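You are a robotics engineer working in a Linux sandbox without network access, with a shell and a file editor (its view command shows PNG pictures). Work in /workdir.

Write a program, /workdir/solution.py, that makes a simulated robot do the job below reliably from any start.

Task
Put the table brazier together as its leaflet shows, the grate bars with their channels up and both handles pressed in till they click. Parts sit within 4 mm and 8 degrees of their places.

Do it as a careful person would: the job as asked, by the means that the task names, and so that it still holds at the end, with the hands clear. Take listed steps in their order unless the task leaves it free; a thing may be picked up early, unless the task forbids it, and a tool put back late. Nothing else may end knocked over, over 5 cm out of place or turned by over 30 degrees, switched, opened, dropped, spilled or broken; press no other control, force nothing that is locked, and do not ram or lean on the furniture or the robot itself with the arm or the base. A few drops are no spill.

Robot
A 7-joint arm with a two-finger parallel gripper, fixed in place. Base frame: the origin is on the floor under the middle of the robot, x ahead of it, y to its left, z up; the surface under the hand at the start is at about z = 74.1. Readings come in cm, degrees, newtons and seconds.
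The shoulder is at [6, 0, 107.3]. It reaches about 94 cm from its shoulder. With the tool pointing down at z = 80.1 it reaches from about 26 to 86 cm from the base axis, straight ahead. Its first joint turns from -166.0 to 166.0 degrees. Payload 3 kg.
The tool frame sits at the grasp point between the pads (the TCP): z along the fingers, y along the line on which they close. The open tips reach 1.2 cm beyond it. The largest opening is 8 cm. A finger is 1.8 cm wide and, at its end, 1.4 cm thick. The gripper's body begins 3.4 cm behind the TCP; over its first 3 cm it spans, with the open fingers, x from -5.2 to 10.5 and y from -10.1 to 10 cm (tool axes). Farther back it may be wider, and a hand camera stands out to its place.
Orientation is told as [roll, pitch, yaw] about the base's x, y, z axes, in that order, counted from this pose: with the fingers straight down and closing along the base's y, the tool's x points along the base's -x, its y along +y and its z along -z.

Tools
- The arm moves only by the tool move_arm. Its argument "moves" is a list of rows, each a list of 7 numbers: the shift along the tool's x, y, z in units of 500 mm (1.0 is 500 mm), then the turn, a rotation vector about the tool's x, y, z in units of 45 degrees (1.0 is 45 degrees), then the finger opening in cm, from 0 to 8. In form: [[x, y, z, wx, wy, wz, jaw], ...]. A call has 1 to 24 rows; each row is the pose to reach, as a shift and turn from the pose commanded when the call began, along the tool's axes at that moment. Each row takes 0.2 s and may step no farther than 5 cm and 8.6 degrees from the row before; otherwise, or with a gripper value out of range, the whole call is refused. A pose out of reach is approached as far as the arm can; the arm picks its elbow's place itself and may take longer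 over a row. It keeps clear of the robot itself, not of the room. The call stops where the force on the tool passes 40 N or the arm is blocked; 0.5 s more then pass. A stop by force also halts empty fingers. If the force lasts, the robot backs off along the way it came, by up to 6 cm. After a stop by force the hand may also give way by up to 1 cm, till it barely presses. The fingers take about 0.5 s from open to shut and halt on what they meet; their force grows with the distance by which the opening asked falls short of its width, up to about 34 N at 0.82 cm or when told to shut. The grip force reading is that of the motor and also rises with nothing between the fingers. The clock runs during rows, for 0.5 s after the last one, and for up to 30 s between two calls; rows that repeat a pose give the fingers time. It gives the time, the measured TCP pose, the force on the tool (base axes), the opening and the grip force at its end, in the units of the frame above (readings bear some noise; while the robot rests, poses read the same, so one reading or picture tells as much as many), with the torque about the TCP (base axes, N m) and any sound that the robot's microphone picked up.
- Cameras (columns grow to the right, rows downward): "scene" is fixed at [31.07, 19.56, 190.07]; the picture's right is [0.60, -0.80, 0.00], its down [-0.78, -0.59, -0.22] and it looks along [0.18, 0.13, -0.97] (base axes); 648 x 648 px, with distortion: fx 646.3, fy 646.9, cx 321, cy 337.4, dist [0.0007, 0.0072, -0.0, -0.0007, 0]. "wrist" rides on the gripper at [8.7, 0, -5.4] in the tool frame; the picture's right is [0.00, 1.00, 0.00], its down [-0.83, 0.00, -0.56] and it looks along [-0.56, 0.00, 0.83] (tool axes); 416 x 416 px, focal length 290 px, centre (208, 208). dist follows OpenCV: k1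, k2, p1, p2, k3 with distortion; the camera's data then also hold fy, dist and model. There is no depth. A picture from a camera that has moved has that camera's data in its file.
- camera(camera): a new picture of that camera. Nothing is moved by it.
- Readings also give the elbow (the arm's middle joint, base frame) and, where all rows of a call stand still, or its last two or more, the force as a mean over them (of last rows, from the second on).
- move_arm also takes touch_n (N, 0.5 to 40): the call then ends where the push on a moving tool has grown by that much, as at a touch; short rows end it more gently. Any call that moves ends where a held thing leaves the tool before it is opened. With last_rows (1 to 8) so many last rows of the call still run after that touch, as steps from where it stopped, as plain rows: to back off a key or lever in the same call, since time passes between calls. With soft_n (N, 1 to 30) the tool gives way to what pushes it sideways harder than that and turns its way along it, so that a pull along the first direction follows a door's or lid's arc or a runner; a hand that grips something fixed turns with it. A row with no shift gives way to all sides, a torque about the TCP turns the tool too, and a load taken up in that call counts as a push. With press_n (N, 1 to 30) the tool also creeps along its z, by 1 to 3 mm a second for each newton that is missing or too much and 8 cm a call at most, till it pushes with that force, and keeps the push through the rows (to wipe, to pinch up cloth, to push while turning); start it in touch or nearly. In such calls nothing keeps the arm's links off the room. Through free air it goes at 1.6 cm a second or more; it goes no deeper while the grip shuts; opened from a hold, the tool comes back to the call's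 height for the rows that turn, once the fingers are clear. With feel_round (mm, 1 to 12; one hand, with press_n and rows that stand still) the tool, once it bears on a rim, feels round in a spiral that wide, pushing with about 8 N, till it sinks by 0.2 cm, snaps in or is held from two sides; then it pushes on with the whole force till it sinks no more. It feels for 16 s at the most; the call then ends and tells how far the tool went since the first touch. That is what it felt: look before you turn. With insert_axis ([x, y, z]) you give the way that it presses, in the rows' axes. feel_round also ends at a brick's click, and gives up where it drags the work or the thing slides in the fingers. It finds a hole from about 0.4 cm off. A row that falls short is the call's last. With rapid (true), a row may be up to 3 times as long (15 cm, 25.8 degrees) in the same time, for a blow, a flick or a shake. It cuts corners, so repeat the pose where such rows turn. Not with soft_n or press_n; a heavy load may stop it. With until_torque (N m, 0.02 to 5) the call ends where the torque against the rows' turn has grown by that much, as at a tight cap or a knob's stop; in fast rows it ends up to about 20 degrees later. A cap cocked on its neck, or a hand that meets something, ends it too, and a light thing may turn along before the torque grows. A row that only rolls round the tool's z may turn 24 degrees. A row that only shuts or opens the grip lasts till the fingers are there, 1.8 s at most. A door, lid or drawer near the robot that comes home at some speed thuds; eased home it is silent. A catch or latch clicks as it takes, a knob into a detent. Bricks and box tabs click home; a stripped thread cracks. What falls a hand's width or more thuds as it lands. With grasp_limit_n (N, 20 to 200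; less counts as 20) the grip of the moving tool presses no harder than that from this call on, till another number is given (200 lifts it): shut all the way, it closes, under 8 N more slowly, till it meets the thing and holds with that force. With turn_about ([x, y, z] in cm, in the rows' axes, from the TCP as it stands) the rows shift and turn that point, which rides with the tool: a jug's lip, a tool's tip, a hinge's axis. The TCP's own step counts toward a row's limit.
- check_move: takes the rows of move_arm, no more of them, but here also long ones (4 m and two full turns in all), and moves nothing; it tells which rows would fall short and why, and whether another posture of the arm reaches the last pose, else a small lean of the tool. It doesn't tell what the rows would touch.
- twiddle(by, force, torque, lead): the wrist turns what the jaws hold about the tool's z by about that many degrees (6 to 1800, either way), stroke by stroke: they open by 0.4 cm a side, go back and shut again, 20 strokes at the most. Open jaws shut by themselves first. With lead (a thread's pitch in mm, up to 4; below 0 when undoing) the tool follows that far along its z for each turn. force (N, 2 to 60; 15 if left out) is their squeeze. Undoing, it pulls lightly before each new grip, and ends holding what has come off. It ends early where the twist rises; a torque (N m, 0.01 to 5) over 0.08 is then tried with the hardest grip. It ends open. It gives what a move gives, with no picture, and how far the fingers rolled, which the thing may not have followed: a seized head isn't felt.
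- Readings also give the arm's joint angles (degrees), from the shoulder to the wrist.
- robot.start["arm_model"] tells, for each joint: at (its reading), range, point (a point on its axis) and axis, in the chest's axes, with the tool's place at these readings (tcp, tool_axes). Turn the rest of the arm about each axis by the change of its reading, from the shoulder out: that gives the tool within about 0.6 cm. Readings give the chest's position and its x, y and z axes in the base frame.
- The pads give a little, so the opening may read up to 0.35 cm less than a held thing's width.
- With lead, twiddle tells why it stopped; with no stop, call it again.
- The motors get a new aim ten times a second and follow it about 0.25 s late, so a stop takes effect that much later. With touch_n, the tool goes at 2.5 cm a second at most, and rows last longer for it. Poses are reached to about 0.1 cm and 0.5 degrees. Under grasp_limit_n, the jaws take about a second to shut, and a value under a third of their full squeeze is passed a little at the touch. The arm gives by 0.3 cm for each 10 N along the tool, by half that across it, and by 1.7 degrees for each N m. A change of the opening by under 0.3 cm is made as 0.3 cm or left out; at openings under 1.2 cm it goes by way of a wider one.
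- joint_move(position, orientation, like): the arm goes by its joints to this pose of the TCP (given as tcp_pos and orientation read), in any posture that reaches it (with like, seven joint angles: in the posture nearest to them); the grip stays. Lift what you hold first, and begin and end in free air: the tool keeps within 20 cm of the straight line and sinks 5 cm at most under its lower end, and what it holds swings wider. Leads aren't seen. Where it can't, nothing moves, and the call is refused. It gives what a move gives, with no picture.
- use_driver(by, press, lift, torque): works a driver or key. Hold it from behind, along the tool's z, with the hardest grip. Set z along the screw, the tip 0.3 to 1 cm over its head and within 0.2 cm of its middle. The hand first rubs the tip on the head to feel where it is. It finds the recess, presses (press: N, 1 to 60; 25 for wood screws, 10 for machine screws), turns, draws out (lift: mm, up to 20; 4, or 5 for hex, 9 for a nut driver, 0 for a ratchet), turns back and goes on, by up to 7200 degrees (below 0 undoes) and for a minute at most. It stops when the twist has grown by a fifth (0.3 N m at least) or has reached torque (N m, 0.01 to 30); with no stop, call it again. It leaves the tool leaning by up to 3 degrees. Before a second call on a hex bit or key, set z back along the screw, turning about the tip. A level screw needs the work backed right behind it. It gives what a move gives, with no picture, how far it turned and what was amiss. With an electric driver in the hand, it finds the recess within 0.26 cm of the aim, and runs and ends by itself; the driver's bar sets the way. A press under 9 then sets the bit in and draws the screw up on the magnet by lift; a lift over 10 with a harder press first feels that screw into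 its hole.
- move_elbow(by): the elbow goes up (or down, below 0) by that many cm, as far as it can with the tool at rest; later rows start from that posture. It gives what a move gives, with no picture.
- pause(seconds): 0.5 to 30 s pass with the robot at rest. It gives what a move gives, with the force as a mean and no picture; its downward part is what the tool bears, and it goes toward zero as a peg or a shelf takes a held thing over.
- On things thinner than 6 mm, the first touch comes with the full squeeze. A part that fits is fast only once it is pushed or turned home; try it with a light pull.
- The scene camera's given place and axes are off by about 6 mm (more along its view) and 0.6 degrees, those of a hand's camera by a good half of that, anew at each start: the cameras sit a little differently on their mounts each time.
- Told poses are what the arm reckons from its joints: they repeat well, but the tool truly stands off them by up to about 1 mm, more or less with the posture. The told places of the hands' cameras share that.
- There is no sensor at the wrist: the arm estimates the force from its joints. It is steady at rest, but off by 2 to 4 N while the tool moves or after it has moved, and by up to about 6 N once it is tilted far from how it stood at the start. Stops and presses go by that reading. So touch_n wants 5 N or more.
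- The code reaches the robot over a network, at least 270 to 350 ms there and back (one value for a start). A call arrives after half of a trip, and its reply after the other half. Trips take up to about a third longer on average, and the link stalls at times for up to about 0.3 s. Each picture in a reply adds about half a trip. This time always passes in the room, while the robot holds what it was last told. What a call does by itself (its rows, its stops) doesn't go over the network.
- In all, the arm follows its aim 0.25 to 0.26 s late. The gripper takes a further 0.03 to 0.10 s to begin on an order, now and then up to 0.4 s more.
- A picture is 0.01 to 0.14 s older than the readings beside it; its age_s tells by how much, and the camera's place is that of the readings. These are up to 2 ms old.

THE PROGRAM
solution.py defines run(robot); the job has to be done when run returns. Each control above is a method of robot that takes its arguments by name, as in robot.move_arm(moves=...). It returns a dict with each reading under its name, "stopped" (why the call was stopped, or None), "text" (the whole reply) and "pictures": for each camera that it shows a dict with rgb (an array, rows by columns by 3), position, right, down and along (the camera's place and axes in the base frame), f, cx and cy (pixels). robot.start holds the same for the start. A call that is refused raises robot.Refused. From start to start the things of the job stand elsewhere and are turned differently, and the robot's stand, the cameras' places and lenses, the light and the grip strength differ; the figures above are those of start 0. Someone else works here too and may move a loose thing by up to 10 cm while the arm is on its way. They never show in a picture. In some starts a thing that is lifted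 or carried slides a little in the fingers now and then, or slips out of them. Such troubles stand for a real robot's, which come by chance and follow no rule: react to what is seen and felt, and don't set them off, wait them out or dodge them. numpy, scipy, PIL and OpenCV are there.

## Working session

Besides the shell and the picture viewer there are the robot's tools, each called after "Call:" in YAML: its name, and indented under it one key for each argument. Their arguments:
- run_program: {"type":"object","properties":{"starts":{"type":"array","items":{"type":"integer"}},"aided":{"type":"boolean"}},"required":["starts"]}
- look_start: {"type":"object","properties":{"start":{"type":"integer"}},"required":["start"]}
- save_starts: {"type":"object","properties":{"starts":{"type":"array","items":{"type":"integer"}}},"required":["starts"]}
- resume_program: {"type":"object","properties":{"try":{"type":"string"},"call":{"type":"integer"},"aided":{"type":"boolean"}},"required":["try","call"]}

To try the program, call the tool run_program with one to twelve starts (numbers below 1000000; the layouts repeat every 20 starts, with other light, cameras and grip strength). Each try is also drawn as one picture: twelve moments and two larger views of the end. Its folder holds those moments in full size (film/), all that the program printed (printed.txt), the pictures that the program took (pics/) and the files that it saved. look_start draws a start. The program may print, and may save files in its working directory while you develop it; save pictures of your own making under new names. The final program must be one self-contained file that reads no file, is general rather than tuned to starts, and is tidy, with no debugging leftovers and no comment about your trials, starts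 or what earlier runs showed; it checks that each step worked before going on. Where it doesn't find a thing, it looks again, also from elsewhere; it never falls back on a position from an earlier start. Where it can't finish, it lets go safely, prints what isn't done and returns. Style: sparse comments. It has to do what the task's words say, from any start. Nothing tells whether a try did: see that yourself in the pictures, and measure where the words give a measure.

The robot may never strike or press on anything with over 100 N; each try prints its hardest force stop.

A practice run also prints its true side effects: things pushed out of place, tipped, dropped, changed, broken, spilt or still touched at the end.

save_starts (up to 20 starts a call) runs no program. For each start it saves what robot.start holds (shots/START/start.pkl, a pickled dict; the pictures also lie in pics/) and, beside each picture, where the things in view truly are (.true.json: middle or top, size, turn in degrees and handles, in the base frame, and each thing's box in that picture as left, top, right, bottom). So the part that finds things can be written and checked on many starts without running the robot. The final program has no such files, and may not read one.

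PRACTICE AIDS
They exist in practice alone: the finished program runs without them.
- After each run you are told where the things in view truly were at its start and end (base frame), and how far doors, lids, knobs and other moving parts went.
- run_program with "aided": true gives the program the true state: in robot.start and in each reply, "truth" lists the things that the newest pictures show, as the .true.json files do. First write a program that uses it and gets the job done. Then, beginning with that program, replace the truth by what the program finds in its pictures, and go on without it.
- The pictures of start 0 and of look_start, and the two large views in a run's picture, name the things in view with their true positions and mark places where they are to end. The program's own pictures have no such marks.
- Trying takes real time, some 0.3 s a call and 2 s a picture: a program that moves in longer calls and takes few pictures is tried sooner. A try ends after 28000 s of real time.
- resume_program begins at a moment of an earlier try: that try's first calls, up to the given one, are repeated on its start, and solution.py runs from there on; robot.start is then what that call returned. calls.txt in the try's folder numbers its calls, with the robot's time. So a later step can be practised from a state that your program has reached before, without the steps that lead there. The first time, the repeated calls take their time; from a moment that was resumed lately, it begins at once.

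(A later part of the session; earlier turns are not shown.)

```bash
cd /workdir && cat src/e_arm.py src/f_plan.py
```

```text
# ---------------------------------------------------------------- the arm

DOWN = turn(y=180)
SHOULDER = np.array([6.0, 0.0, 107.3])
REACH = 71.2


class Mishap(Exception):
    """A step did not go as planned."""


class Stuck(Mishap):
    """The arm can't get there in its present posture."""


def azimuth(point):
    return np.degrees(np.arctan2(point[1] - SHOULDER[1], point[0] - SHOULDER[0]))


def from_flange(T):
    return (SHOULDER - T[:3, 3]) @ T[:3, :3] + [0, 0, 20.7]


def wrist_turn(T):
    """How far the last joint is from the middle of its range."""
    x, y, _ = from_flange(T)
    return wrap(np.degrees(np.arctan2(y, x)) - 45)


def stretch(T):
    """The distance from the shoulder to the wrist."""
    x, y, z = from_flange(T)
    return np.hypot(z, np.hypot(x, y) - 8.8)


def heading_of(T):
    """The tool's turn about the plumb line, counted on as the wrist winds."""
    R = T @ DOWN
    guess = wrist_turn(T) + azimuth(T[:3, 3]) + 45
    return guess + wrap(np.degrees(np.arctan2(R[1, 0] - R[0, 1], R[0, 0] + R[1, 1])) - guess)


def between(A, B, shares):
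    """Tool poses on the way from A to B, turning the way that the wrist allows."""
    a, b = (np.r_[T[:3, 3], heading_of(T), untwist(turn(z=-heading_of(T)) @ T @ DOWN)[3:]] for T in (A, B))
    return [level(v[:3], v[3]) @ turn(*v[4:]) @ DOWN for v in (a + t * (b - a) for t in shares)]


def looking(target, yaw, slant, distance):
    """The tool pose whose camera looks at a point, heading `yaw` and `slant` off the plumb line."""
    camera = level(target, yaw) @ turn(y=34.2 - slant) @ DOWN @ shift(*-MOUNT[:3, 3]) @ MOUNT
    return camera @ shift(z=-distance) @ inv(MOUNT)


class Arm:
    def __init__(self, robot):
        self.robot, self.jaw, self.heard = robot, 8.0, ""
        self.note(robot.start)
        self.aim = self.pose

    def note(self, reading):
        self.reading, self.opening = reading, reading["opening"]
        self.heard += str(reading.get("heard") or "")
        self.force = np.array(reading.get("mean force", reading["force"]))
        self.pose = shift(*reading["tcp_pos"])
        self.pose[:3, :3] = Rotation.from_euler("xyz", reading["orientation"], degrees=True).as_matrix()
        self.pose = self.pose @ DOWN

    def send(self, poses, jaws=None, **options):
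        back = inv(self.aim)
        rows = [[*map(float, untwist(back @ T) / [50, 50, 50, 45, 45, 45]), float(jaw)]
                for T, jaw in zip(poses, jaws or [self.jaw] * len(poses))]
        self.note(self.robot.move_arm(moves=rows, **options))
        self.jaw = rows[-1][6]
        miss = untwist(inv(poses[-1]) @ self.pose)
        stopped = self.reading["stopped"]
        log_move(self, len(rows), miss, options)  #dev
        # Joint friction leaves small misses; making up for more than half of one overshoots.
        self.aim = self.pose if stopped or np.linalg.norm(miss[:3]) > 1 else poses[-1] @ twist(miss / 2)
        if stopped and "left the tool" in stopped:
            raise Mishap("the part slipped out of the fingers")
        if np.linalg.norm(miss / [1, 1, 1, 5, 5, 5]) > 0.4 and any("out of reach" in key for key in self.reading):
            raise Stuck("the arm fell short")
        return stopped

    def follow(self, *targets, jaw=None, pace=4.4):
        """Goes through free air by way of the targets, slowing down at each."""
        self.jaw = self.jaw if jaw is None else jaw
        rows, last = [], self.aim
        for target in targets:
            way = between(last, target, np.linspace(0, 1, 5))
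            step = untwist(inv(way[0]) @ way[1]) * 4
            need = max(np.linalg.norm(step[:3]) / pace, np.linalg.norm(step[3:]) / 8)
            speeds = np.r_[0.35, 0.7, np.ones(max(0, int(np.ceil(need - 2)))), 0.7, 0.35] if need > 0.2 else [1]
            leg = between(last, target, np.cumsum(speeds) / np.sum(speeds))
            if rows and len(rows[-1]) + len(leg) <= 24:
                rows[-1] += leg
            else:
                rows += [leg[i:i + 24] for i in range(0, len(leg), 24)]
            last = target
        for call in rows:
            if self.send(call):
                raise Mishap(f"a move was stopped: {self.reading['stopped']}")

    def feel(self, target, speed, force):
        """Goes straight to the target; true if something was touched on the way."""
        n = int(np.clip(np.ceil(np.linalg.norm((target - self.aim)[:3, 3]) / speed / 0.2), 1, 24))
        return self.send(between(self.aim, target, np.arange(1, n + 1) / n), touch_n=force)

    def unwind(self, top):
        """Goes up to free air in front of the robot, and into the plain posture with the elbow up."""
        heading = azimuth(self.pose[:3, 3])
        home = level([*SHOULDER[:2], top + 4], heading) @ shift(44) @ DOWN
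        with contextlib.suppress(self.robot.Refused):
            self.note(self.robot.move_elbow(by=15))
        for target in (above(self.aim, top - self.aim[2, 3]), home):
            with contextlib.suppress(Stuck):
                self.follow(target, pace=3)
        if self.pose[2, 3] > top - 1:
            with contextlib.suppress(self.robot.Refused):
                self.note(self.robot.joint_move(position=home[:3, 3].tolist(), orientation=[0, 0, heading],
                                                like=[heading, -5, 0, 143, 0, 42, 0]))
        self.aim = self.pose

    def rub(self, way, force):
        """Presses down on what the fingertips touch and takes it along."""
        steps = np.r_[np.zeros(4), np.linspace(0, 1, 20)]
        self.send([shift(*t * way) @ self.aim for t in steps], press_n=force)
        self.aim = self.pose

    def wriggle(self):
        """Feels round, pressing lightly downward, till what is held sinks in."""
        self.send([self.aim] * 3, press_n=8, feel_round=2, insert_axis=[float(c) for c in -self.aim[2, :3]])
        self.aim = self.pose

    def grip(self, jaw):
        self.send([self.aim] * 2, [jaw] * 2)


# ---------------------------------------------------------------- planning

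CEILING = 22.0  # the highest TCP over the bench that keeps the wrist under the shelf
PITCHES = (0, -6, 6, -12, 12, -20, 20, -28, 28, -36, 36, 45)

FINGER_SKIN = skin([(0, 1.2), (1.44, 1.2), (1.5, -0.5), (2.6, -2.2), (2.6, -3.4), (0.9, -3.4), (0.8, -0.6),
                    (0, -0.5)], 0, 0.9, 0.3)
BODY_SKIN = np.vstack([skin([(2, -3.4), (3.2, -10), (-3.2, -10), (-2, -3.4)], 1, 10.2, 0.8),
                       skin([(-2, -4.7), (-2, -9), (-5.2, -9), (-5.2, -4.7)], 1, 1.8, 0.7),
                       skin([(9.6, -4.4), (11, -6.7), (8.6, -9), (3, -10), (7, -6.2)], 1, 2, 0.7)])


def on_tips(pitch):
    """The pose of a pitched tool whose fingertips are at the origin's level."""
    a = np.radians(pitch)
    return shift(z=1.2 * np.cos(a) + 0.4 * abs(np.sin(a))) @ turn(y=pitch) @ DOWN


class Pinch:
    """A way for the pads to lie on a part. Its frame is in the middle of their hold, z toward the hand."""

    def __init__(self, kind, depth, roll=0.0, pitch=0.0):
        self.round = kind is HANDLE or abs(pitch) == 90
        self.tilt = np.array([roll, pitch], float)
        section = carry(turn(*-self.tilt), kind.shape.solids[0] if self.round else kind.shape.corners)
        low, high = section.min(0), section.max(0)
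        self.width, self.depth = high[1] - low[1], depth
        self.frame = turn(*self.tilt) @ shift(*(low + high)[:2] / 2, high[2] - depth / 2)

    def centred(self, hold):
        """A part's pose in the tool's frame once the pads have shut on it."""
        F = hold @ self.frame
        x, y, z = (DOWN @ F)[:3, 2]
        lie = turn(y=np.degrees(np.arctan2(x, z))) @ turn(x=-np.degrees(np.arcsin(y)))
        return shift(F[0, 3], 0, F[2, 3]) @ DOWN @ lie @ inv(self.frame)


class Grip:
    """A pinch taken at a spot along the part, with the hand pitched and less than fully down."""

    def __init__(self, pinch, spot, pitch, higher):
        self.pinch, self.hand = pinch, shift(spot, 0, higher - pinch.depth / 2) @ on_tips(pitch)
        self.hold = inv(pinch.frame @ self.hand)
        self.awkward = False


class Handling:
    """For a kind: pinches, spots and heights to grip at, play of the open jaws, depth of its seat."""

    def __init__(self, pinches, spots, heights, play, seat):
        self.pinches, self.spots, self.heights, self.play, self.seat = pinches, spots, heights, play, seat


def sides(kind, *pinches):
    return [Pinch(kind, depth, side * roll) for depth, roll in pinches for side in ((1, -1) if roll else (1,))]


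HANDLING = {
    BRICK: Handling(sides(BRICK, (1.2, 0), (1.6, 90)), (0, 1.5, -1.5, 3, -3), (0, 0.35), 1.2, 1.4),
    POT: Handling([Pinch(POT, 1.3)] + [Pinch(POT, 2.8, 0, a) for a in (90, -90, 180, -180)],
                  (0,), (0, 0.3), 1.2, 0.9),
    GUTTER: Handling(sides(GUTTER, (1.2, 0), (1.7, 90), (1.2, 180)), (-4.6, 0, 4.6, -7, 7), (0,), 0.9, 1.1),
    COMB: Handling(sides(COMB, (1.42, 0), (0.42, 90)), (-1.5, 1.5, -4.5, 4.5), (0, 0.6), 1.2, 1.9),
    BAR: Handling(sides(BAR, (0.77, 0), (1.25, 0), (1.45, 48.6), (1.55, 90), (1.45, 131.4), (1.2, 180)),
                  (-2, -3.8, 0, 3.8, -8.1, 8.1), (0,), 0.26, 1.3),
    HANDLE: Handling(sides(HANDLE, *[(2.25, roll) for roll in range(0, 71, 10)]), (0, -2, 2), (0,), 1.2, 3.3)}


class Part:
    def __init__(self, kind, pose, stray=False):
        self.kind, self.pose, self.place = kind, pose, None
        self.stray, self.slid = stray, 0

    @property
    def centre(self):
        return carry(self.pose, [0, 0, self.kind.height / 2])

    @property
    def points(self):
        return carry(self.pose, self.kind.shape.points)


class Move:
    """The hand brought in along `way` to `tool`, with the part at `pose`."""

    def __init__(self, cost, pose, tool, opening, way=UP):
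        self.cost, self.pose, self.tool, self.opening, self.way = cost, pose, tool, opening, way

    def back(self, distance):
        return shift(*distance * self.way) @ self.tool


class Place:
    def __init__(self, name, kind, pose):
        self.name, self.kind, self.pose = name, kind, pose


def places():
    """Where the parts belong in the pan's frame, in the leaflet's order."""
    steps = [(BRICK, [level([BAYS[i], MIDDLE, FLOOR], 90) for i in (0, 3, 1, 2)]),
             (POT, [level([0, DRAIN, BOARD], 90)]),
             (GUTTER, [shift(0, DRAIN, BRACKET)]),
             (COMB, [shift(0, y, SLOT_FLOOR) for y in SLOTS]),
             (BAR, [level([x, BAR_MIDDLE, GRATE], 90) for x in range(12, -13, -3)]),
             (HANDLE, [level([x, MIDDLE, SOCKET_FLOOR], 90) for x in (-SOCKET, SOCKET)])]
    return [Place(f"{kind.name} {i + 1}" if len(poses) > 1 else kind.name, kind, T)
            for kind, poses in steps for i, T in enumerate(poses)]


def twins(kind, T):
    """The poses in which a part looks the same."""
    if kind is BRICK and T[2, 2] < -0.2:
        T = T @ shift(z=1.87) @ turn(x=180)
    return [T @ turn(z=a) for a in range(0, 360, 15 if kind is POT else 180)]


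def finger_points(opening):
    one = FINGER_SKIN + [0, opening / 2, 0]
    return np.vstack([one, one * [1, -1, 1]])


class Bench:
    """What is known to stand on the bench."""

    def __init__(self, pan, leaflets):
        self.frame, self.leaflets = pan, leaflets
        self.pan, self.parts, self.stands = Part(PAN, pan), [], []
        self.failed, self.pulled = [], set()

    def others(self, part):
        return [p for p in [self.pan] + self.parts if p is not part]

    def lacks(self, kind):
        return sum(p.kind is kind for p in self.parts) < KIT[kind]

    def over_pan(self, part):
        return (abs(carry(inv(self.pan.pose), part.centre)[:2]) < (16, 11)).all()

    def move_pan(self, pose):
        change = pose @ inv(self.pan.pose)
        for part in [self.pan] + [p for p in self.parts if p.place]:
            part.pose = change @ part.pose

    def screens(self, part):
        return [(p.kind.shape, p.pose) for p in self.others(part)
                if np.linalg.norm((p.pose - part.pose)[:2, 3]) < p.kind.half[0] + part.kind.half[0] + 8]

    def before_leaflets(self, points):
        x, y, z = carry(inv(self.frame), points).T
        return 0.94 * (np.interp(x, *self.leaflets) - y) + 0.34 * z

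    def ground(self, part):
        """The level of the trays, or of the bench if the part lies on that."""
        low = part.points[:, 2].min() if part else np.inf
        return self.frame[2, 3] + TRAY * (low > self.frame[2, 3] + TRAY / 2)

    def distances(self, points, part=None):
        """From each point to the nearest thing but the part."""
        gaps = np.minimum(points[:, 2] - self.ground(part) + 0.3, self.before_leaflets(points))
        centre, low = points.mean(0), points[:, 2].min()
        for other in self.others(part) + self.stands:
            if (np.linalg.norm(other.pose[:2, 3] - centre[:2]) > other.kind.half[0] + (40 if other is self.pan else 18)
                    or other.pose[2, 3] + other.kind.height + 4 < low):
                continue
            local = carry(inv(other.pose), points)
            for middle, half in other.kind.blocks:
                out = abs(local - middle) - half
                worst = out.max(1)
                near = worst < gaps
                gaps[near] = np.minimum(gaps[near], np.minimum(worst[near], 0)
                                        + np.linalg.norm(np.maximum(out[near], 0), axis=1))
        return gaps

    def room(self, tool, opening, part=None):
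        """The clearance of the fingers, and that of the rest of the hand and wrist."""
        flange = tool[:3, 3] - 20.7 * tool[:3, 2]
        side = unit(np.cross(tool[:3, 2], flange - SHOULDER))
        wrist = flange + 8.8 * np.cross(tool[:3, 2], side)
        balls = [tool[:3, 3] - d * tool[:3, 2] for d in (13, 17, 21)] + [wrist + d * side for d in (-6, 0, 6)]
        fingers = finger_points(opening)
        gaps = self.distances(np.vstack([carry(tool, np.vstack([fingers, BODY_SKIN])), balls]), part)
        gaps[-6:] -= [5.5] * 3 + [6.5] * 3
        return gaps[:len(fingers)].min(), gaps[len(fingers):].min()

    def effort(self, move, part, limit):
        """How awkward a move is; infinite if it can't be made within the limit."""
        far, twisted = max(stretch(move.tool), stretch(move.back(2))), abs(wrist_turn(move.tool))
        cost = move.cost + tilt_of(move.tool @ DOWN) / 10 + max(0, far - 67.5) ** 2 / 3 + max(0, twisted - 70) / 30
        cost += 4 * sum(np.linalg.norm((T - move.tool)[:3, 3]) < 1.2 for T in self.failed)
        if far > REACH or twisted > 156 or cost >= limit:
            return np.inf
        fingers = body = np.inf
        wish = -0.22 if part.kind is BAR else 0.3
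        for lift in (0, 1, 2.5, 4.5, 7):
            pose = above(move.back(min(lift, 2.5)), max(0, lift - 2.5))
            fingers, body = np.minimum((fingers, body), self.room(pose, move.opening, part))
            tight = 10 * max(0, wish - fingers) + 20 * max(0, wish - 0.3 - fingers) + 4 * max(0, 0.9 - body)
            if fingers < -0.4 or body < 0.3 or cost + tight >= limit:
                return np.inf
        return cost + tight

    def picks(self, part, grip):
        """Moves that take a part with this grip. Pads that come askew turn the part square."""
        pinch, full, ground = grip.pinch, max(HANDLING[part.kind].play, part.stray), self.ground(part)
        most = 8 if pinch.round or part.kind is POT else 30
        for T in twins(part.kind, part.pose):
            F = T @ pinch.frame
            plumb = -np.degrees(np.arctan2(F[2, 1], F[2, 2]))
            for roll in [0] * int(abs(plumb) > 6) + list(plumb + np.arange(-60, 61, 4)):
                if abs(roll) > most:
                    continue
                tool = F @ turn(x=roll) @ grip.hand
                if stretch(tool) > REACH or tool[2, 2] > -0.4:
                    continue
                askew = abs(np.sin(np.radians(roll))) * (abs(roll) > 3 and not pinch.round)
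                way = unit(np.cross(np.cross(tool[:3, 1], UP), tool[:3, 1]))
                for play in {full, min(full, 0.4)}:
                    opening = pinch.width + play + askew * pinch.depth
                    lift = max(0, ground + 0.1 - carry(tool, finger_points(opening))[:, 2].min())
                    if lift < 0.7 * pinch.depth:
                        yield Move(12 * askew + 4 * lift + full - play, T, above(tool, lift), opening, way)

    def puts(self, part, goal, hold, pinch):
        """Moves that set a part, held so, into its place."""
        kind = part.kind
        if kind is BAR:
            beside = [(inv(goal) @ p.pose)[1, 3] for p in self.others(part) if p.kind is BAR and p.place]
            away = -sum(np.sign(y) for y in beside if abs(y) < 4)
            goal = goal @ shift(0, 0.25 * away, 0.22 * abs(away))
        for T in twins(kind, goal):
            for roll in (0, 3, -3, 5, -5) if kind is BRICK else (0,):
                pose = T @ shift(z=kind.half[1] * abs(np.sin(np.radians(roll)))) @ turn(x=roll)
                yield Move(abs(roll) / 4, pose, pose @ inv(hold), pinch.width + 0.1)

    def easiest(self, moves, part, limit=np.inf):
        best = np.inf, None
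        for move in sorted(moves, key=lambda m: m.cost + abs(wrist_turn(m.tool)) / 100):
            cost = self.effort(move, part, min(limit, best[0]))
            if cost < best[0]:
                best = cost, move
        return best

    def plan(self, part, goal, limit=np.inf):
        """The grip with which a part is best taken, and put at the goal or else laid down more upright."""
        handling, best = HANDLING[part.kind], None
        for direct, pinch, pitch, higher, (rank, spot) in itertools.product(
                (True, False), handling.pinches, PITCHES, handling.heights, enumerate(handling.spots)):
            cost = 0.6 * rank + 2 * higher + (0 if direct else 8 + abs(pinch.tilt).sum() / 10)
            if cost + abs(pitch) / 10 >= limit or higher > pinch.depth / 2 or not (direct or part.stray):
                continue
            if direct and abs(pinch.tilt).sum() > (90 if pinch.round else 0):
                continue
            grip = Grip(pinch, spot, pitch, higher)
            taking = self.easiest(self.picks(part, grip), part, limit - cost)[0]
            cost, grip.awkward = cost + taking, taking > 8
            if cost < limit:
                moves = self.puts(part, goal, grip.hold, pinch) if direct else self.lays(part, grip.hold, pinch)
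                cost += self.easiest(moves, part, limit - cost)[0]
            if cost < limit:
                limit, best = cost, grip
        return limit, best

    def lays(self, part, hold, pinch):
        return []

    def rubbing(self, part, spot, way):
        """The move that sets the shut fingers on a spot from where they can go this way."""
        tools = [level(spot, yaw) @ on_tips(pitch) for yaw in range(0, 360, 15) for pitch in (0, 12, -12, 24, 36)]
        moves = [Move(0, part.pose, tool, 0.5) for tool in tools]
        moves.sort(key=lambda move: tilt_of(move.tool @ DOWN) + abs(wrist_turn(move.tool)) / 8)
        for move in moves:
            end = Move(0, part.pose, shift(*way) @ move.tool, 0.5)
            if self.effort(move, part, 12) < 12 and self.effort(end, part, 12) < 12:
                return move
        return None

    def part_slide(self, part, goal, limit):
        """How to slide a part to where it is easier to take: the move onto its top, and the way."""
        start, points, best = part.pose, part.points, None
        core = carry(start, [0, 0, GRIP]) if part.kind is HANDLE else part.centre
        near = abs((points - core) @ start[:3, 0]) < 2
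        top = np.r_[core[:2], points[near, 2].max()]
        gap = min(0.3, self.distances(points, part).min()) - 0.1
        for length, angle in itertools.product((3, 6, 9), range(0, 360, 45)):
            way = length * turn(z=yaw_of(start) + angle)[:3, 0]
            x, y, _ = carry(inv(self.frame), core + way)
            if length >= limit or abs(x) > 42 or y < -22:
                continue
            if all(self.distances(points + t * way, part).min() > gap for t in np.linspace(0.1, 1, length + 1)):
                move = self.rubbing(part, top, way)
                part.pose = shift(*way) @ start
                cost = length + self.plan(part, goal, limit - length)[0] if move else np.inf
                part.pose = start
                if cost < limit:
                    limit, best = cost, (move, way)
        return best

    def tray_pull(self, part):
        """How to pull the tray of a far bar or handle a little nearer: the move onto it, and the way."""
        along, across = part.pose[:3, :2].T[::-1 if part.kind is BAR else 1] * [1, 1, 0]
        along = along * np.sign(along @ (SHOULDER - part.centre))
        across = across * np.sign(across @ (part.centre - self.pan.centre)) * (part.kind is HANDLE)
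        for distance in (14, 17, 10, 7):
            spot = np.r_[part.centre[:2], self.frame[2, 3] + TRAY + 0.1] + distance * along + 5 * across
            move = self.rubbing(part, spot, 4.3 * along)
            if move:
                return move, 4.3 * along
        return None
```

```bash
cd /workdir && cat build.py dev/log.py ed.py lg.sh sm.py show.py; ls dev
```

```text
import glob,sys,re
# build.py dev|final [extra files...]
mode=sys.argv[1]
text=''.join(open(f).read() for f in sorted(glob.glob('/workdir/src/*.py')))
if mode=='final': text=''.join(l for l in text.splitlines(True) if not l.rstrip().endswith('#dev'))
else:
    text+=open('/workdir/dev/log.py').read()
    for f in sys.argv[2:]:
        if ':' in f:
            import pickle,base64
            d,n=f.split(':');fh=open(glob.glob('/workdir/runs/'+d)[0]+'/states.pkl','rb');S=[]
            while True:
                try: S.append(pickle.load(fh))
                except EOFError: break
            st=[s for s in S if s['n']<=int(n)][-1];print('resume at call',st['n'],'placed',sum(p[2] is not None for p in st['parts']))
            text+='RESUME=%r\n'%base64.b64encode(pickle.dumps(st))
        else: text+=open(f).read()
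compile(text,'s','exec')
open('/workdir/solution.py','w').write(text);print(len(text.splitlines()),'lines')


import pickle, time
np.set_printoptions(precision=2, suppress=True, linewidth=220)
def log(*a):
    with open("log.txt", "a") as f:
        print(*[round(float(x), 2) if isinstance(x, (float, np.floating)) else x for x in a], file=f)
def log_move(arm, n, miss, options):
    r = arm.reading
    extra = {k: r[k] for k in r if k not in ("text", "time", "tcp_pos", "orientation", "force", "torque", "opening", "grip_force", "joint angles", "elbow", "chest position", "chest axes", "mean force", "truth", "pictures", "stopped") and "joints allow" not in k}
    log("   mv#%d t%.1f n%d" % (SPY["spy"].n, r["time"], n), np.array(r["tcp_pos"]), np.array(r["orientation"]), "miss", miss, "F", arm.force.round(1), "M", np.array(r["torque"]), "jaw", arm.jaw, r["opening"], r["grip_force"], "q", np.array(r["joint angles"]).round().astype(int), "el", round(r["elbow"][2]), options or "", (r["stopped"] or "")[:70], str({k: v for k, v in extra.items() if not k.startswith("stopped in")} or ""))
SPY = {}
class Spy:
    def __init__(s, robot):
        s.r = robot; s.start = robot.start; s.Refused = robot.Refused; s.n = 0; s.truth = robot.start.get("truth"); SPY["spy"] = s; s.last = None
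    def __getattr__(s, name):
        def call(**k):
            s.n += 1
            r = getattr(s.r, name)(**k)
            if r.get("truth"): s.truth = r["truth"]
            for c, p in (r.get("pictures") or {}).items(): SPY[tuple(np.round(p["position"], 2))] = s.n
            return r
        return call
def number(v): return SPY.get(tuple(np.round(v.told[:3, 3], 2)), 0)
def log_fit(tag, part, before, views, screens, quality):
    spy = SPY["spy"]; c = carry(part.pose, [0, 0, part.kind.height / 2])
    tr = [t for t in spy.truth or [] if part.kind.name.split()[-1] in t["name"]]
    t = min(tr, key=lambda t: np.linalg.norm(c - t["centre"])) if tr else None
    log(" #%d" % spy.n, tag, part.kind.name, "moved", untwist(inv(before) @ part.pose), "support", quality,
        *(("err", part.pose[:3, :3].T @ (c - t["centre"]), "tilt", tilt_of(part.pose), t["tilt"]) if t else ()))
    with open("fits.pkl", "ab") as f:
        names = {id(k.shape): k.name for k in (PAN, *KIT)}
        pickle.dump(dict(n=spy.n, tag=tag, kind=part.kind.name, before=before, pose=part.pose, views=[(number(v), v.opening) for v in views], errors=dict(views[0].errors), screens=[(names[id(s)], T) for s, T in screens], truth=t), f)
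def log_truth(job):
    tr = SPY["spy"].truth
    if tr:
        P = inv(job.bench.pan.pose)
        log("TRUTH", *["%s%s t%d" % (t["name"].split()[-1], carry(P, t["centre"]), t["tilt"]) for t in tr if abs(carry(P, t["centre"])[0]) < 16 and abs(carry(P, t["centre"])[1]) < 11])
RESUME = None
def save_state(job):
    b = job.bench
    with open("states.pkl", "ab") as f:
        pickle.dump(dict(n=SPY["spy"].n, errors=job.errors, frame=b.frame, pan=b.pan.pose, leaflets=b.leaflets, rails=[(p.kind.name, p.pose) for p in b.stands], jaw=job.arm.jaw, hold=job.hold, held=job.held and (b.parts.index(job.held), HANDLING[job.held.kind].pinches.index(job.pinch)),
                         parts=[(p.kind.name, p.pose, p.place and p.place.name) for p in b.parts]), f)
def restore(job):
    if not RESUME: return False
    import base64
    st = pickle.loads(base64.b64decode(RESUME)); K = {k.name: k for k in (*KIT, *STANDS.values())}
    SPY["spy"].n = st["n"]; job.errors.update(st["errors"]); b = job.bench = Bench(st["frame"], st["leaflets"]); b.pan.pose = st["pan"]
    b.stands = [Part(K[n], T) for n, T in st["rails"]]; job.arm.jaw = st["jaw"]
    for n, T, place in st["parts"]:
        b.parts.append(Part(K[n], T)); b.parts[-1].place = next((p for p in job.places if p.name == place), None)
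    if st["held"]: job.held = b.parts[st["held"][0]]; job.pinch = HANDLING[job.held.kind].pinches[st["held"][1]]; job.hold = st["hold"]
    return True
def edit(path,*pairs):
    path='/workdir/src/'+path if '/' not in path else path
    s=open(path).read()
    for a,b in zip(pairs[::2],pairs[1::2]):
        assert s.count(a)==1,(s.count(a),a)
        s=s.replace(a,b)
    open(path,'w').write(s)
def block(path,start,end,new):
    path='/workdir/src/'+path if '/' not in path else path
    s=open(path).read();i=s.index(start);j=s.index(end,i+1) if end else len(s)
    open(path,'w').write(s[:i]+new+s[j:])
#!/bin/bash
# lg.sh run from to [m]
f=$(ls -d /workdir/runs/$1)/log.txt
if [ -z "$4" ]; then sed -n "/===== $2/,/===== $3/p" $f | grep -v "mv#\|cand\| pan pan\|TRUTH" | sed 's/  */ /g; s/\[ /[/g' | cut -c1-150
else sed -n "/===== $2/,/===== $3/p" $f | grep -v "cand\|TRUTH" | sed 's/ q \[.*el [0-9]*//; s/  */ /g; s/\[ /[/g; s/the force on the tool changed by as much as was ask.*/touch/' | cut -c1-220; fi
import sys,glob,re
import numpy as np
Q={}
for d in sorted(glob.glob('/workdir/runs/'+sys.argv[1])):
    out=[];cur='';n=0;t=0;last=''
    def add(s):
        global last
        out.append((f'[{cur}] ' if cur!=last else '')+f'#{n} {s}');last=cur
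    for l in open(d+'/log.txt'):
        if l.startswith('====='): cur=l[6:].strip().replace('grate ','').replace('fire','').replace('grease ','')
        m=re.search(r'#(\d+)',l)
        if m: n=m.group(1)
        if l.startswith('MISHAP'): add(l[7:60].strip())
        m=re.search(r'#\d+ (\w+) (.*) moved \[(.*?)\] support ([\d.]+)',l)
        if m:
            v=np.array(m.group(3).split(),float);Q.setdefault((m.group(1),m.group(2)),[]).append(float(m.group(4)))
            if m.group(1)=='hold' and(abs(v[0])>.3 or abs(v[2])>.25 or abs(v[4])>2.5): add(f'slide {v[0]:.1f},{v[2]:.1f},{v[4]:.0f}')
            if m.group(1)=='pan' and(abs(v[:2]).max()>.2 or abs(v[5])>.7): add(f'pan {v[0]:.1f},{v[1]:.1f},{v[5]:.1f}')
        if l.startswith('seated') and float(l.split()[1])>(.95 if 'bar' in cur else 1.5 if 'handle' in cur else .3): add(f'high {l.split()[1]}'+'w'*('wrig' in l))
        if l.startswith('placed'):
            v=np.array(re.search(r'\[(.*?)\]',l).group(1).split(),float)
            if np.linalg.norm(v[:3])>.25 or abs(v[3:5]).max()>3 or 'False' in l: add(f'off {v[:4].round(1).tolist()}'+' unseen'*('False' in l))
        if 'heard' in l: add(l.split("heard':")[-1].strip(" '}\n")[:20])
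        if l.startswith('NOTE'): add(l[5:90].strip())
    print(d.split('/')[-1],f'(end {cur} #{n})','|','; '.join(out)[:int(sys.argv[3]) if sys.argv[3:] else 900])
if sys.argv[2:3]==['q']:
    for k in sorted(Q): print(k,len(Q[k]),np.percentile(Q[k],[0,5,50]).round(2),end='; ')
exec(open('/workdir/dev/lib.py').read())
from PIL import Image
K={k.name:k for k in (PAN,*KIT)}
def pic(d,n,err,opening=8):
    calls=[int(l.split()[0]) for l in open(d+'/calls.txt') if l.rstrip().endswith('camera')]
    fs=sorted(glob.glob(f'{d}/pics/*.png'),key=lambda f:int(f.split('/')[-1].split('_')[0]))
    f=fs[calls.index(n)-len(calls)];j=json.load(open(f[:-3]+'json'));j['rgb']=np.array(Image.open(f).convert('RGB'));return View(j,f[:-4].split('_')[-1],err,opening)
def records(d):
    out=[]
    with open(d+'/fits.pkl','rb') as f:
        while True:
            try: out.append(pickle.load(f))
            except EOFError: return out
def unpack(d,r): return K[r['kind']],[pic(d,n,r['errors'],o) for n,o in r['views']],[(K[n].shape,T) for n,T in r['screens']]
if __name__=='__main__':
    ims=[]
    for a in sys.argv[1:]:
        if '_' in a: d=glob.glob('/workdir/runs/'+a)[0];R=records(d);continue
        a=str(max(int(l.split()[0]) for l in open(d+'/calls.txt') if l.rstrip().endswith('camera') and int(l.split()[0])<=int(a)));rs=[r for r in R if r['n']==int(a)]
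        if not rs: ims.append(overlay(pic(d,int(a),R[0]['errors']),[],416,text=a));continue
        k,vs,sc=unpack(d,rs[-1])
        ims.append(overlay(vs[-1],[(K[r['kind']].shape,r['pose'],(0,255,0) if r['tag']!='pan' else (255,0,255)) for r in rs],416,text=a))
    sheet(ims,n=min(3,len(ims)))
D.json
D2.json
base0.py
cal.pkl
collect.py
dimfit.py
e1.py
e2.py
e3.py
e4.py
e5.py
e6.py
e7.py
lib.py
log.py
pans.pkl
stock.pkl
```

```bash
cd /workdir && ./lg.sh 020_start43 "firebrick 4" "grease" m | head -60; ls runs/020_start43; cat dev/lib.py
```

```text
===== firebrick 4
NOTE slide firebrick [-4.57 -7.75 0. ] 18.72
 mv#94 t226.3 n1 [73.96 13.75 87.23] [0. 0.3 4.8] miss [-0.01 0.03 0. 0. 0.15 -0. ] F [-0.2 -0.2 -1.2] M [0.22 -0.23 -0.07] jaw 8.0 7.98 0.1 
 mv#95 t230.3 n16 [80.93 -17.84 79.2 ] [-0.1 0.1 -74.8] miss [-0.11 -0.02 -0.01 0.1 0.1 -0.2 ] F [0.4 0.3 0.8] M [-0.25 -0.06 0.12] jaw 0.5 0.55 0.1 
 mv#96 t233.3 n12 [80.96 -17.73 77.38] [-0.1 0.1 -74.8] miss [-0.01 0.04 -0.89 0.1 0.1 -0.2 ] F [0.6 -0.3 1.6] M [0.03 -0.1 0.07] jaw 0.5 0.55 0.0 {'touch_n': 6} stopped in row 11: touch
 mv#97 t238.9 n24 [76.49 -25.3 77.41] [-0.1 0.9 -75.6] miss [0.15 0.15 -0.03 -0.01 0.8 0.8 ] F [1.5 5.6 6.6] M [0.14 0.12 -0.5 ] jaw 0.5 0.55 0.0 {'press_n': 8} 
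 mv#98 t240.9 n6 [76.28 -25.41 79.96] [0.1 0. -75.1] miss [-0.06 -0.23 0.45 -0.2 -0.9 -0.5 ] F [-1.6 -0.5 -0.2] M [-0.04 -0.18 -0.22] jaw 0.5 0.55 0.0 
plan 1.12 [0. 0.] [0. 0.6 -0. ]
 lean 0.22 wrist -11.12 66.94 5.6 [0.95 0.89]
 mv#99 t242.7 n4 [76.26 -25.37 87. ] [0.1 0. -75.1] miss [0.02 -0.12 0.23 -0.1 -0.45 -0.25] F [-1. -0.2 -1.4] M [-0.02 -0.3 -0.2 ] jaw 0.5 0.55 0.1 
 mv#100 t247.1 n18 [75.67 -20.98 84.04] [-0.3 0.1 14.7] miss [0.04 0.02 0.07 0.3 0.1 -0.25] F [-0.9 0.5 0. ] M [-0.18 -0.09 0.19] jaw 8.0 8.0 0.0 
 #101 refit firebrick moved [-0.15 -0.21 0.01 -0.63 0.01 -1.22] support 0.88 err [-4.51 -26.12 -5.25] tilt 0.46 0
 lean 0.21 wrist -12.16 66.92 5.6 [0.95 1.12]
 mv#102 t249.3 n4 [76.63 -22.5 83.91] [1.7 -0.8 14.7] miss [-0.63 2.51 -4.72 -1.71 -0.57 -1.48] F [-1.9 2.4 6. ] M [0.13 0.04 -0.13] jaw 5.6 5.82 0.7 stopped in row 4: the force on the tool passed its limit at 54 N (the 
MISHAP a move was stopped: stopped in row 4: the force on the tool passed its limit at 54 N (the readings are from after the stop); the commanded pose is now the measured one
plan 1.07 [0. 0.] [0. 0.6 -0. ]
 lean 0.21 wrist -12.16 66.92 5.6 [0.95 1.12]
 mv#103 t251.0 n4 [75.69 -21.25 83.97] [-0.4 0.2 13.2] miss [0.02 -0.05 0.15 0.4 0.2 0.03] F [-0.5 0.3 0.3] M [-0.12 -0.1 -0.2 ] jaw 8.0 8.0 0.1 {'stops so far': '1, the hardest at 54 N'}
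 #104 refit firebrick moved [0.43 -0.66 -0. -0.16 -0.02 -1.53] support 0.31 err [-3.36 -26.86 -5.33] tilt 0.61 0
MISHAP the firebrick is not where it was
NOTE survey
 mv#105 t255.6 n16 [42.89 -13.86 111.92] [-0.2 6.1 -21.2] miss [0.12 0.31 0.04 0.18 -0.1 0.15] F [1. -0.1 -1.3] M [0.16 -0.03 -0.05] jaw 8.0 8.0 0.1 {'stops so far': '1, the hardest at 54 N'}
 mv#107 t259.7 n14 [45.15 6.3 111.89] [-0.1 6.3 8.9] miss [-0.13 0.13 0.04 0.09 0.1 0.05] F [-1.2 -0.2 -1.1] M [0.02 -0.2 -0.26] jaw 8.0 8.0 0.1 {'stops so far': '1, the hardest at 54 N'}
 mv#109 t263.9 n14 [36.85 24.9 111.84] [0. 6.2 38.9] miss [-0.13 -0.03 0.09 -0.01 0. 0.05] F [1. 0.2 -1.1] M [-0.19 -0.05 0.01] jaw 8.0 8.0 0.0 {'stops so far': '1, the hardest at 54 N'}
 #110 pan pan moved [0.01 -0.03 -0. 0. 0. -0.01] support 0.57 err [0.02 -0.01 -0.02] tilt 0.01 0
 mv#111 t271.2 n22 [67.65 -23.36 94.16] [0. 14.1 94.7] miss [0.05 0.05 0.02 -0.02 -0.1 0.09] F [-1.7 1. -0.9] M [-0.11 -0.33 -0.1 ] jaw 8.0 8.0 0.1 {'stops so far': '1, the hardest at 54 N'}
 mv#113 t274.8 n10 [54.95 9.42 94.35] [0. 24.3 94.6] miss [-0.01 -0.03 0.05 -0.08 0.1 0.18] F [-0.6 1.2 0.6] M [-0.16 -0.29 -0.16] jaw 8.0 8.0 0.1 {'stops so far': '1, the hardest at 54 N'}
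 mv#115 t278.0 n9 [62.63 36.49 94.11] [0.1 14.2 94.7] miss [-0.02 0.05 0.05 -0.12 -0. 0.09] F [-0.8 -0.5 -0.2] M [-0.19 -0.38 -0.1 ] jaw 8.0 8.0 0.0 {'stops so far': '1, the hardest at 54 N'}
 mv#117 t282.2 n14 [58.51 41.36 94.31] [0. 26.4 4.9] miss [-0.05 0.01 0.04 0.05 0.2 -0.1 ] F [1.2 -1.6 -1.8] M [0.18 0.12 -0.14] jaw 8.0 8.0 0.1 {'stops so far': '1, the hardest at 54 N'}
 mv#119 t284.4 n4 [66.36 39.51 94.18] [0. 14.3 4.9] miss [0.01 -0.02 -0.02 0.03 0.1 -0.1 ] F [-0.9 -1.1 -1.2] M [-0.07 -0.2 -0.02] jaw 8.0 8.0 0.0 {'stops so far': '1, the hardest at 54 N'}
 mv#121 t287.7 n10 [54.66 8.91 94.4 ] [-0.1 22. 4.8] miss [0.04 -0.01 0.02 0.1 -0.2 -0.01] F [0.4 0.8 -2.3] M [-0.01 0.28 0.1 ] jaw 8.0 8.0 0.1 {'stops so far': '1, the hardest at 54 N'}
 mv#123 t291.0 n10 [72.2 -19.71 94.16] [0.2 14.1 4.8] miss [0.01 0.01 0.01 -0.2 -0.1 -0.01] F [-1.2 0.2 -1.8] M [-0.04 -0.16 0.01] jaw 8.0 8.0 0.0 {'stops so far': '1, the hardest at 54 N'}
 mv#125 t293.3 n5 [63.76 -22.47 94.43] [-0.2 26.1 4.7] miss [0.09 -0.04 -0.01 0.16 -0.1 0.08] F [0.8 -0.9 -3.5] M [0.09 0.1 -0.12] jaw 8.0 8.0 0.1 {'stops so far': '1, the hardest at 54 N'}
stock firebrick 0.85 [37.76 2.46 0.78] 0.34
stock grease pot 0.72 [28.91 -23.16 0.93] 0.85
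stock gutter 0.69 [0.02 -24.28 0.88] 0.74
stock grate bar 0.67 [-30.88 -9.48 2.06] 0.12
stock grate bar 0.66 [-30.7 -12.89 2.11] 0.23
stock comb 0.65 [0.1 -19.86 0.85] 0.63
stock grate bar 0.65 [-30.52 -16.29 2.1 ] 0.37
stock comb 0.65 [0.16 -16.03 0.88] 1.21
stock grate bar 0.65 [-31.81 7.61 1.94] 0.37
stock grate bar 0.64 [-31.06 -6.05 1.99] 0.43
stock grate bar 0.64 [-31.25 -2.64 1.98] 0.34
stock grate bar 0.64 [-31.63 4.17 2.01] 0.84
stock grate bar 0.62 [-30.32 -19.71 2.08] 0.75
stock grate bar 0.61 [-31.44 0.75 2.02] 0.75
stock handle 0.61 [29.01 -11.29 0.87] 1.56
stock handle 0.57 [28.48 0.13 0.81] 1.41
NOTE slide firebrick [0.61 -2.94 0. ] 13.93
 mv#127 t327.4 n14 [77.53 -27.1 79.14] [0. 0.2 60. ] miss [0.01 -0.05 -0.04 0. 0.2 -0. ] F [0.6 0.6 -0.5] M [-0.12 -0.01 -0.14] jaw 0.5 0.41 0.0 {'stops so far': '1, the hardest at 54 N'}
 mv#128 t330.4 n12 [77.52 -27.05 77.38] [0. 0.1 59.9] miss [-0.03 -0.02 -0.98 -0. 0.1 0.1 ] F [-1.2 1.4 0.4] M [-0.19 -0.15 -0.12] jaw 0.5 0.39 0.2 {'touch_n': 6} stopped in row 11: touch
 mv#129 t336.1 n24 [78.23 -29.84 77.37] [0. 0. 60.] miss [-0.18 -0.02 0.01 0. -0.1 -0.1 ] F [-2.2 5. 8.4] M [-0.21 -0.19 -0.2 ] jaw 0.5 0.44 0.4 {'press_n': 8} {'stops so far': '1, the hardest at 54 N'}
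 mv#130 t337.9 n5 [78.09 -30.02 79.84] [0. 0.2 60. ] miss [0.23 0.03 0.53 0. 0.2 -0. ] F [-1.1 -0.4 -1.4] M [-0.02 -0.04 -0.22] jaw 0.5 0.41 0.1 {'stops so far': '1, the hardest at 54 N'}
plan 3.27 [0. 0.] [-1.5 0.6 -0. ]
 lean 0.34 wrist -10.2 68.66 5.6 [0.85 0.77]
 mv#131 t341.0 n9 [77.18 -25.94 83.84] [0. -0.3 11.6] miss [0.08 -0.08 0.18 0. -0.3 0.05] F [0.5 0.1 -0.3] M [-0.01 -0.14 0.02] jaw 8.0 8.0 0.0 {'stops so far': '1, the hardest at 54 N'}
 #132 refit firebrick moved [0.01 -0.12 0.06 -0.51 -0.08 0.03] support 0.86 err [-3.35 -31.2 -5.4 ] tilt 0.7 0
 lean 0.42 wrist -10.08 68.71 5.6 [0.9 0.88]
 mv#133 t344.1 n8 [76.55 -30.23 78.96] [0. -0.3 11.8] miss [0.07 -0.04 0.18 -0. 0.12 -0.12] F [1.6 0.4 -0.5] M [0.09 -0.08 -0.04] jaw 5.6 5.59 0.0 {'stops so far': '1, the hardest at 54 N'}
calls.txt
film
film.png
fits.pkl
log.txt
pics
printed.txt
solution.py
states.pkl
import glob,pickle,json,sys,time
for f in sorted(glob.glob('/workdir/src/*.py')): exec(compile(open(f).read(),f,'exec'))
np.set_printoptions(precision=2,suppress=True,linewidth=200)
def truth(s):
    seen={}
    for c in('scene','wrist'):
        for t in json.load(open(f'/workdir/shots/{s}/pics/000_{c}.true.json'))['things']: seen[(t['name'],tuple(t['centre']))]=t
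    return list(seen.values())
def overlay(v,items,S=832,bx=None,screens=(),g=.7,text=''):
    x0,y0,w=bx or (0,0,v.size[0]);k=S/w
    im=cv2.resize((255*(v.rgb[y0:y0+w,x0:x0+w]/255.)**g).astype(np.uint8),(S,S),interpolation=cv2.INTER_CUBIC)
    for it in items:
        e=Edges(v,it[0],it[1],[s for s in screens if s[1] is not it[1]])
        if len(e):
            for p in e.trace(it[1])[1]: cv2.circle(im,tuple(int(x) for x in ((p+.5-[x0,y0])*k-.5)*16),14,it[2] if len(it)>2 else (0,255,0),-1,cv2.LINE_AA,4)
    cv2.putText(im,text,(4,16),0,.55,(255,255,0),2)
    return im
def sheet(ims,out='/workdir/v/a.png',n=3):
    ims=list(ims)+[0*ims[0]]*(-len(ims)%n)
    cv2.imwrite(out,np.vstack([np.hstack(ims[i:i+n]) for i in range(0,len(ims),n)])[...,::-1])
def log(*a): print(*[round(float(x), 2) if isinstance(x, (float, np.floating)) else x for x in a])
def load(d):
    st,pics=pickle.load(open(f'/workdir/{d}/pics.pkl','rb'));err={'scene':np.eye(4),'wrist':np.eye(4)};V={};tr={}
    for tag,cam,p,o,t in pics:
        V.setdefault(tag,[]).append(View(p,cam,err,o))
        for x in t or []: tr[(x['name'],tuple(x['centre']))]=x
    return st,V,err,list(tr.values())
```

```bash
cd /workdir && ls runs/020_start43/film; cat runs/020_start43/printed.txt | tail -5; tail -3 runs/020_start43/log.txt | cut -c1-900
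```

```text
00_0s.png
01_28s.png
02_84s.png
03_116s.png
04_147s.png
05_183s.png
06_271s.png
07_365s.png
08_453s.png
09_565s.png
10_735s.png
11_893s.png
 #435 refit handle moved [ 0.02 -0.06  0.   -0.61 -0.    0.12] support 0.73
placed handle 2 True [-0.   -0.07  0.   -0.61 -0.    0.09]
TRUTH pan[-0.07  0.04  4.97] t0 bar[11.99  1.43 11.27] t0 bar[ 8.98  1.38 11.27] t0 bar[ 5.97  1.34 11.27] t0 bar[ 2.96  1.39 11.27] t0 bar[-0.06  1.34 11.27] t0 bar[-3.07  1.29 11.27] t0 bar[-5.98  1.34 11.27] t0 bar[-8.99  1.29 11.47] t40 bar[-12.1    1.35  11.27] t0 comb[0.03 8.26 9.87] t0 comb[-0.07 -3.58  9.87] t0 gutter[-0.03 -7.89  8.77] t0 firebrick[-9.41  2.23  6.97] t0 firebrick[9.35 2.25 6.97] t0 firebrick[-3.19  2.31  6.97] t0
```

```bash
cd /workdir && python3 show.py 020_start43 101 104 132 ; ./lg.sh 020_start43 "grate bar 8" "handle 1" m | cut -c1-200 | sed "s/{'stops so far.*//" | grep -A22 "^put" | head -70
```

```text
put [-0. 0.25 0.22 0. 0. 0. ] [-0.06 4.05] 56.72 -57.66
 mv#359 t757.4 n18 [68.61 19.36 88.54] [-0.2 -0.1 4.9] miss [0.01 0.01 0.03 0.01 0.01 -0.32] F [-0.9 1.1 -1. ] M [-0.23 0.02 -0.09] jaw 0.0 1.66 30.3 
 #360 hold grate bar moved [-0.03 0.01 -0. 0.19 0.28 0.05] support 0.81 err [0.01 0.01 -0.11] tilt 0.33 2
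 #360 pan pan moved [0.01 -0.01 0. -0. 0. 0.03] support 0.53 err [0.06 -0.07 -0.02] tilt 0.01 0
 mv#361 t760.0 n4 [68.65 19.27 87.97] [0. -0.5 4.4] miss [-0.01 -0.07 -0.01 -0.2 -0.11 0.16] F [-0.6 0.9 -0.9] M [-0.06 -0.07 -0.12] jaw 0.0 1.66 30.8 
 mv#362 t761.1 n1 [68.59 19.39 87.52] [0. -0.5 4.4] miss [0.04 0.06 0.04 -0.2 -0.11 0.16] F [-0.6 0.5 -1. ] M [-0.04 -0.13 0. ] jaw 0.0 1.66 31.3 
 mv#363 t763.7 n8 [68.62 19.33 86.04] [0. -0.5 4.4] miss [0.01 -0. -0.28 -0.2 -0.11 0.16] F [-0.4 0.1 0.1] M [-0.06 -0.18 -0.03] jaw 0.0 1.66 31.3 {'touch_n': 6} stopped in row 8: touch
seated 0.08 [-0.4 0.1 0.1]
 mv#364 t764.7 n1 [68.62 19.33 86.04] [0. -0.5 4.4] miss [0. 0. 0.03 -0. 0. -0. ] F [-0.3 0.1 0. ] M [-0.07 -0.19 -0.03] jaw 0.0 1.66 30.8 
 mv#365 t766.4 n2 [68.69 19.31 86.12] [-0.5 -0.3 4.6] miss [-0.07 -0.03 -0.06 0.5 0.2 -0.2 ] F [-0.7 0.9 0.8] M [0. -0.1 -0.12] jaw 1.85 1.82 0.3 
 mv#366 t768.6 n7 [68.65 19.32 88.62] [-0.4 -0.3 4.6] miss [0. 0. -0.03 0.15 0.1 -0.1 ] F [0.1 0.2 -1.7] M [-0.28 -0.12 -0.21] jaw 1.85 1.82 0.1 
 mv#367 t770.3 n4 [69.5 19.17 91.26] [0. 0. 4.6] miss [-0.02 -0.01 0.02 -0. 0. -0.05] F [-0.7 -1.3 -1.8] M [-0.07 -0.18 -0.26] jaw 8.0 7.98 0.1 
 #368 pan pan moved [-0.02 0.04 0. -0. -0. 0.01] support 0.5 err [0.04 -0.04 -0.02] tilt 0.01 0
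 #368 refit grate bar moved [0.05 0.07 0.02 -0.03 0.14 -0.5 ] support 0.79 err [0.01 -0.01 0.05] tilt 0.14 0
placed grate bar 8 True [0.01 0.05 0.02 -0.03 0.14 -0.51]
===== grate bar 9
plan 5.49 [0. 0.] [-3.8 0.81 -0. ]
 lean 12.0 wrist 22.36 69.44 2.12 [0.68 1.5 ]
 mv#369 t776.2 n18 [73.27 39.19 84.65] [0.2 -0.2 97.8] miss [-0.03 0. 0.02 -0.2 -0.2 0.27] F [-0.5 -0.1 -0.3] M [-0.12 -0.21 0.09] jaw 8.0 7.98 0.0 
 #370 refit grate bar moved [-0.03 -0.07 0.04 -0.23 0.03 -0.07] support 0.57 err [-0. 0.05 -0.14] tilt 0.29 0
 lean 12.0 wrist 22.26 69.38 2.12 [0.71 1.52]
 mv#371 t778.5 n4 [76.5 38.82 79.82] [-12.2 -0.2 98. ] miss [0.01 0.04 -0.05 0.2 0.09 0.01] F [-0.3 0.3 -0.1] M [-0.16 -0.12 -0.04] jaw 4.0 3.98 0.0 
 #372 refit grate bar moved [0. -0.01 0.09 -0.02 -0.34 -0.12] support 0.63 err [-0. 0.04 -0.05] tilt 0.06 0
--
put [0. 0.25 0.22 0. -0. -0. ] [-0.07 3.9 ] 57.7 -59.94
 mv#378 t791.2 n18 [68.53 22.22 88.38] [0. 0.4 5. ] miss [-0.06 -0.13 0.02 -0.21 -0.01 -0.23] F [-0.2 0. -1. ] M [-0.12 0.02 -0.06] jaw 0.0 1.66 30.7 
 #379 hold grate bar moved [-0.03 0.01 0.07 0.18 -0.05 0.07] support 0.76 err [-0.04 -0.01 0.07] tilt 0.08 3
 #379 pan pan moved [0.02 -0.04 0. -0. 0. 0.01] support 0.48 err [0.05 -0.08 -0.02] tilt 0.01 0
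 mv#380 t793.8 n4 [68.43 22.36 87.71] [0. 0.5 4.5] miss [0.01 0.04 0.02 -0.19 0.05 0.22] F [-0.2 0.4 -0.3] M [-0.08 -0.05 -0.13] jaw 0.0 1.66 30.8 
 mv#381 t794.8 n1 [68.49 22.26 87.31] [0. 0.5 4.6] miss [-0.04 -0.07 0.02 -0.19 0.05 0.12] F [0.3 0.6 -0.7] M [-0.18 0.08 -0.03] jaw 0.0 1.66 31.3 
 mv#382 t797.1 n8 [68.46 22.32 86.35] [-0.6 0.3 4.9] miss [-0.01 -0.01 -0.82 0.41 -0.15 -0.18] F [1.4 -0.4 -1.1] M [0.03 0.08 -0.15] jaw 0.0 1.66 30.8 {'touch_n': 6} stopped in row 7: touch
seated 0.62 [1.4 -0.4 -1.1]
 mv#383 t798.1 n1 [68.48 22.33 86.4 ] [-0.5 0.2 4.9] miss [-0.02 0.01 -0.02 -0.1 -0.1 0. ] F [1.5 -0.4 -1.2] M [0.03 0.07 -0.15] jaw 0.0 1.66 31.3 
 mv#384 t799.8 n2 [68.42 22.31 86.39] [-0.2 0.4 4.9] miss [0.05 -0.01 0. -0.35 0.15 -0. ] F [0.9 -0.4 -0.7] M [0.03 -0.06 -0.07] jaw 1.85 1.86 0.2 
 mv#385 t802.1 n7 [68.44 22.31 88.91] [-0.2 0.4 4.9] miss [0.01 -0.01 -0.02 -0.17 0.07 -0. ] F [-0.8 -0.3 -0.8] M [0. -0.36 -0.23] jaw 1.85 1.84 0.0 
 mv#386 t803.7 n4 [69.25 22.12 91.32] [0. -0.1 4.9] miss [-0.02 -0.03 -0.04 0. -0.1 0. ] F [-0.5 0.2 -1.5] M [-0.02 -0.05 -0.16] jaw 8.0 8.0 0.1 
 #387 pan pan moved [0.03 0.03 0. -0. -0. -0.01] support 0.48 err [0.08 -0.05 -0.02] tilt 0.01 0
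 #387 refit grate bar moved [0.04 0.03 0.03 -0.12 0.1 -0.41] support 0.83 err [0.04 -0.06 0.05] tilt 0.16 0
placed grate bar 9 True [0.01 0.06 0.03 -0.12 0.1 -0.4 ]
===== handle 1
```

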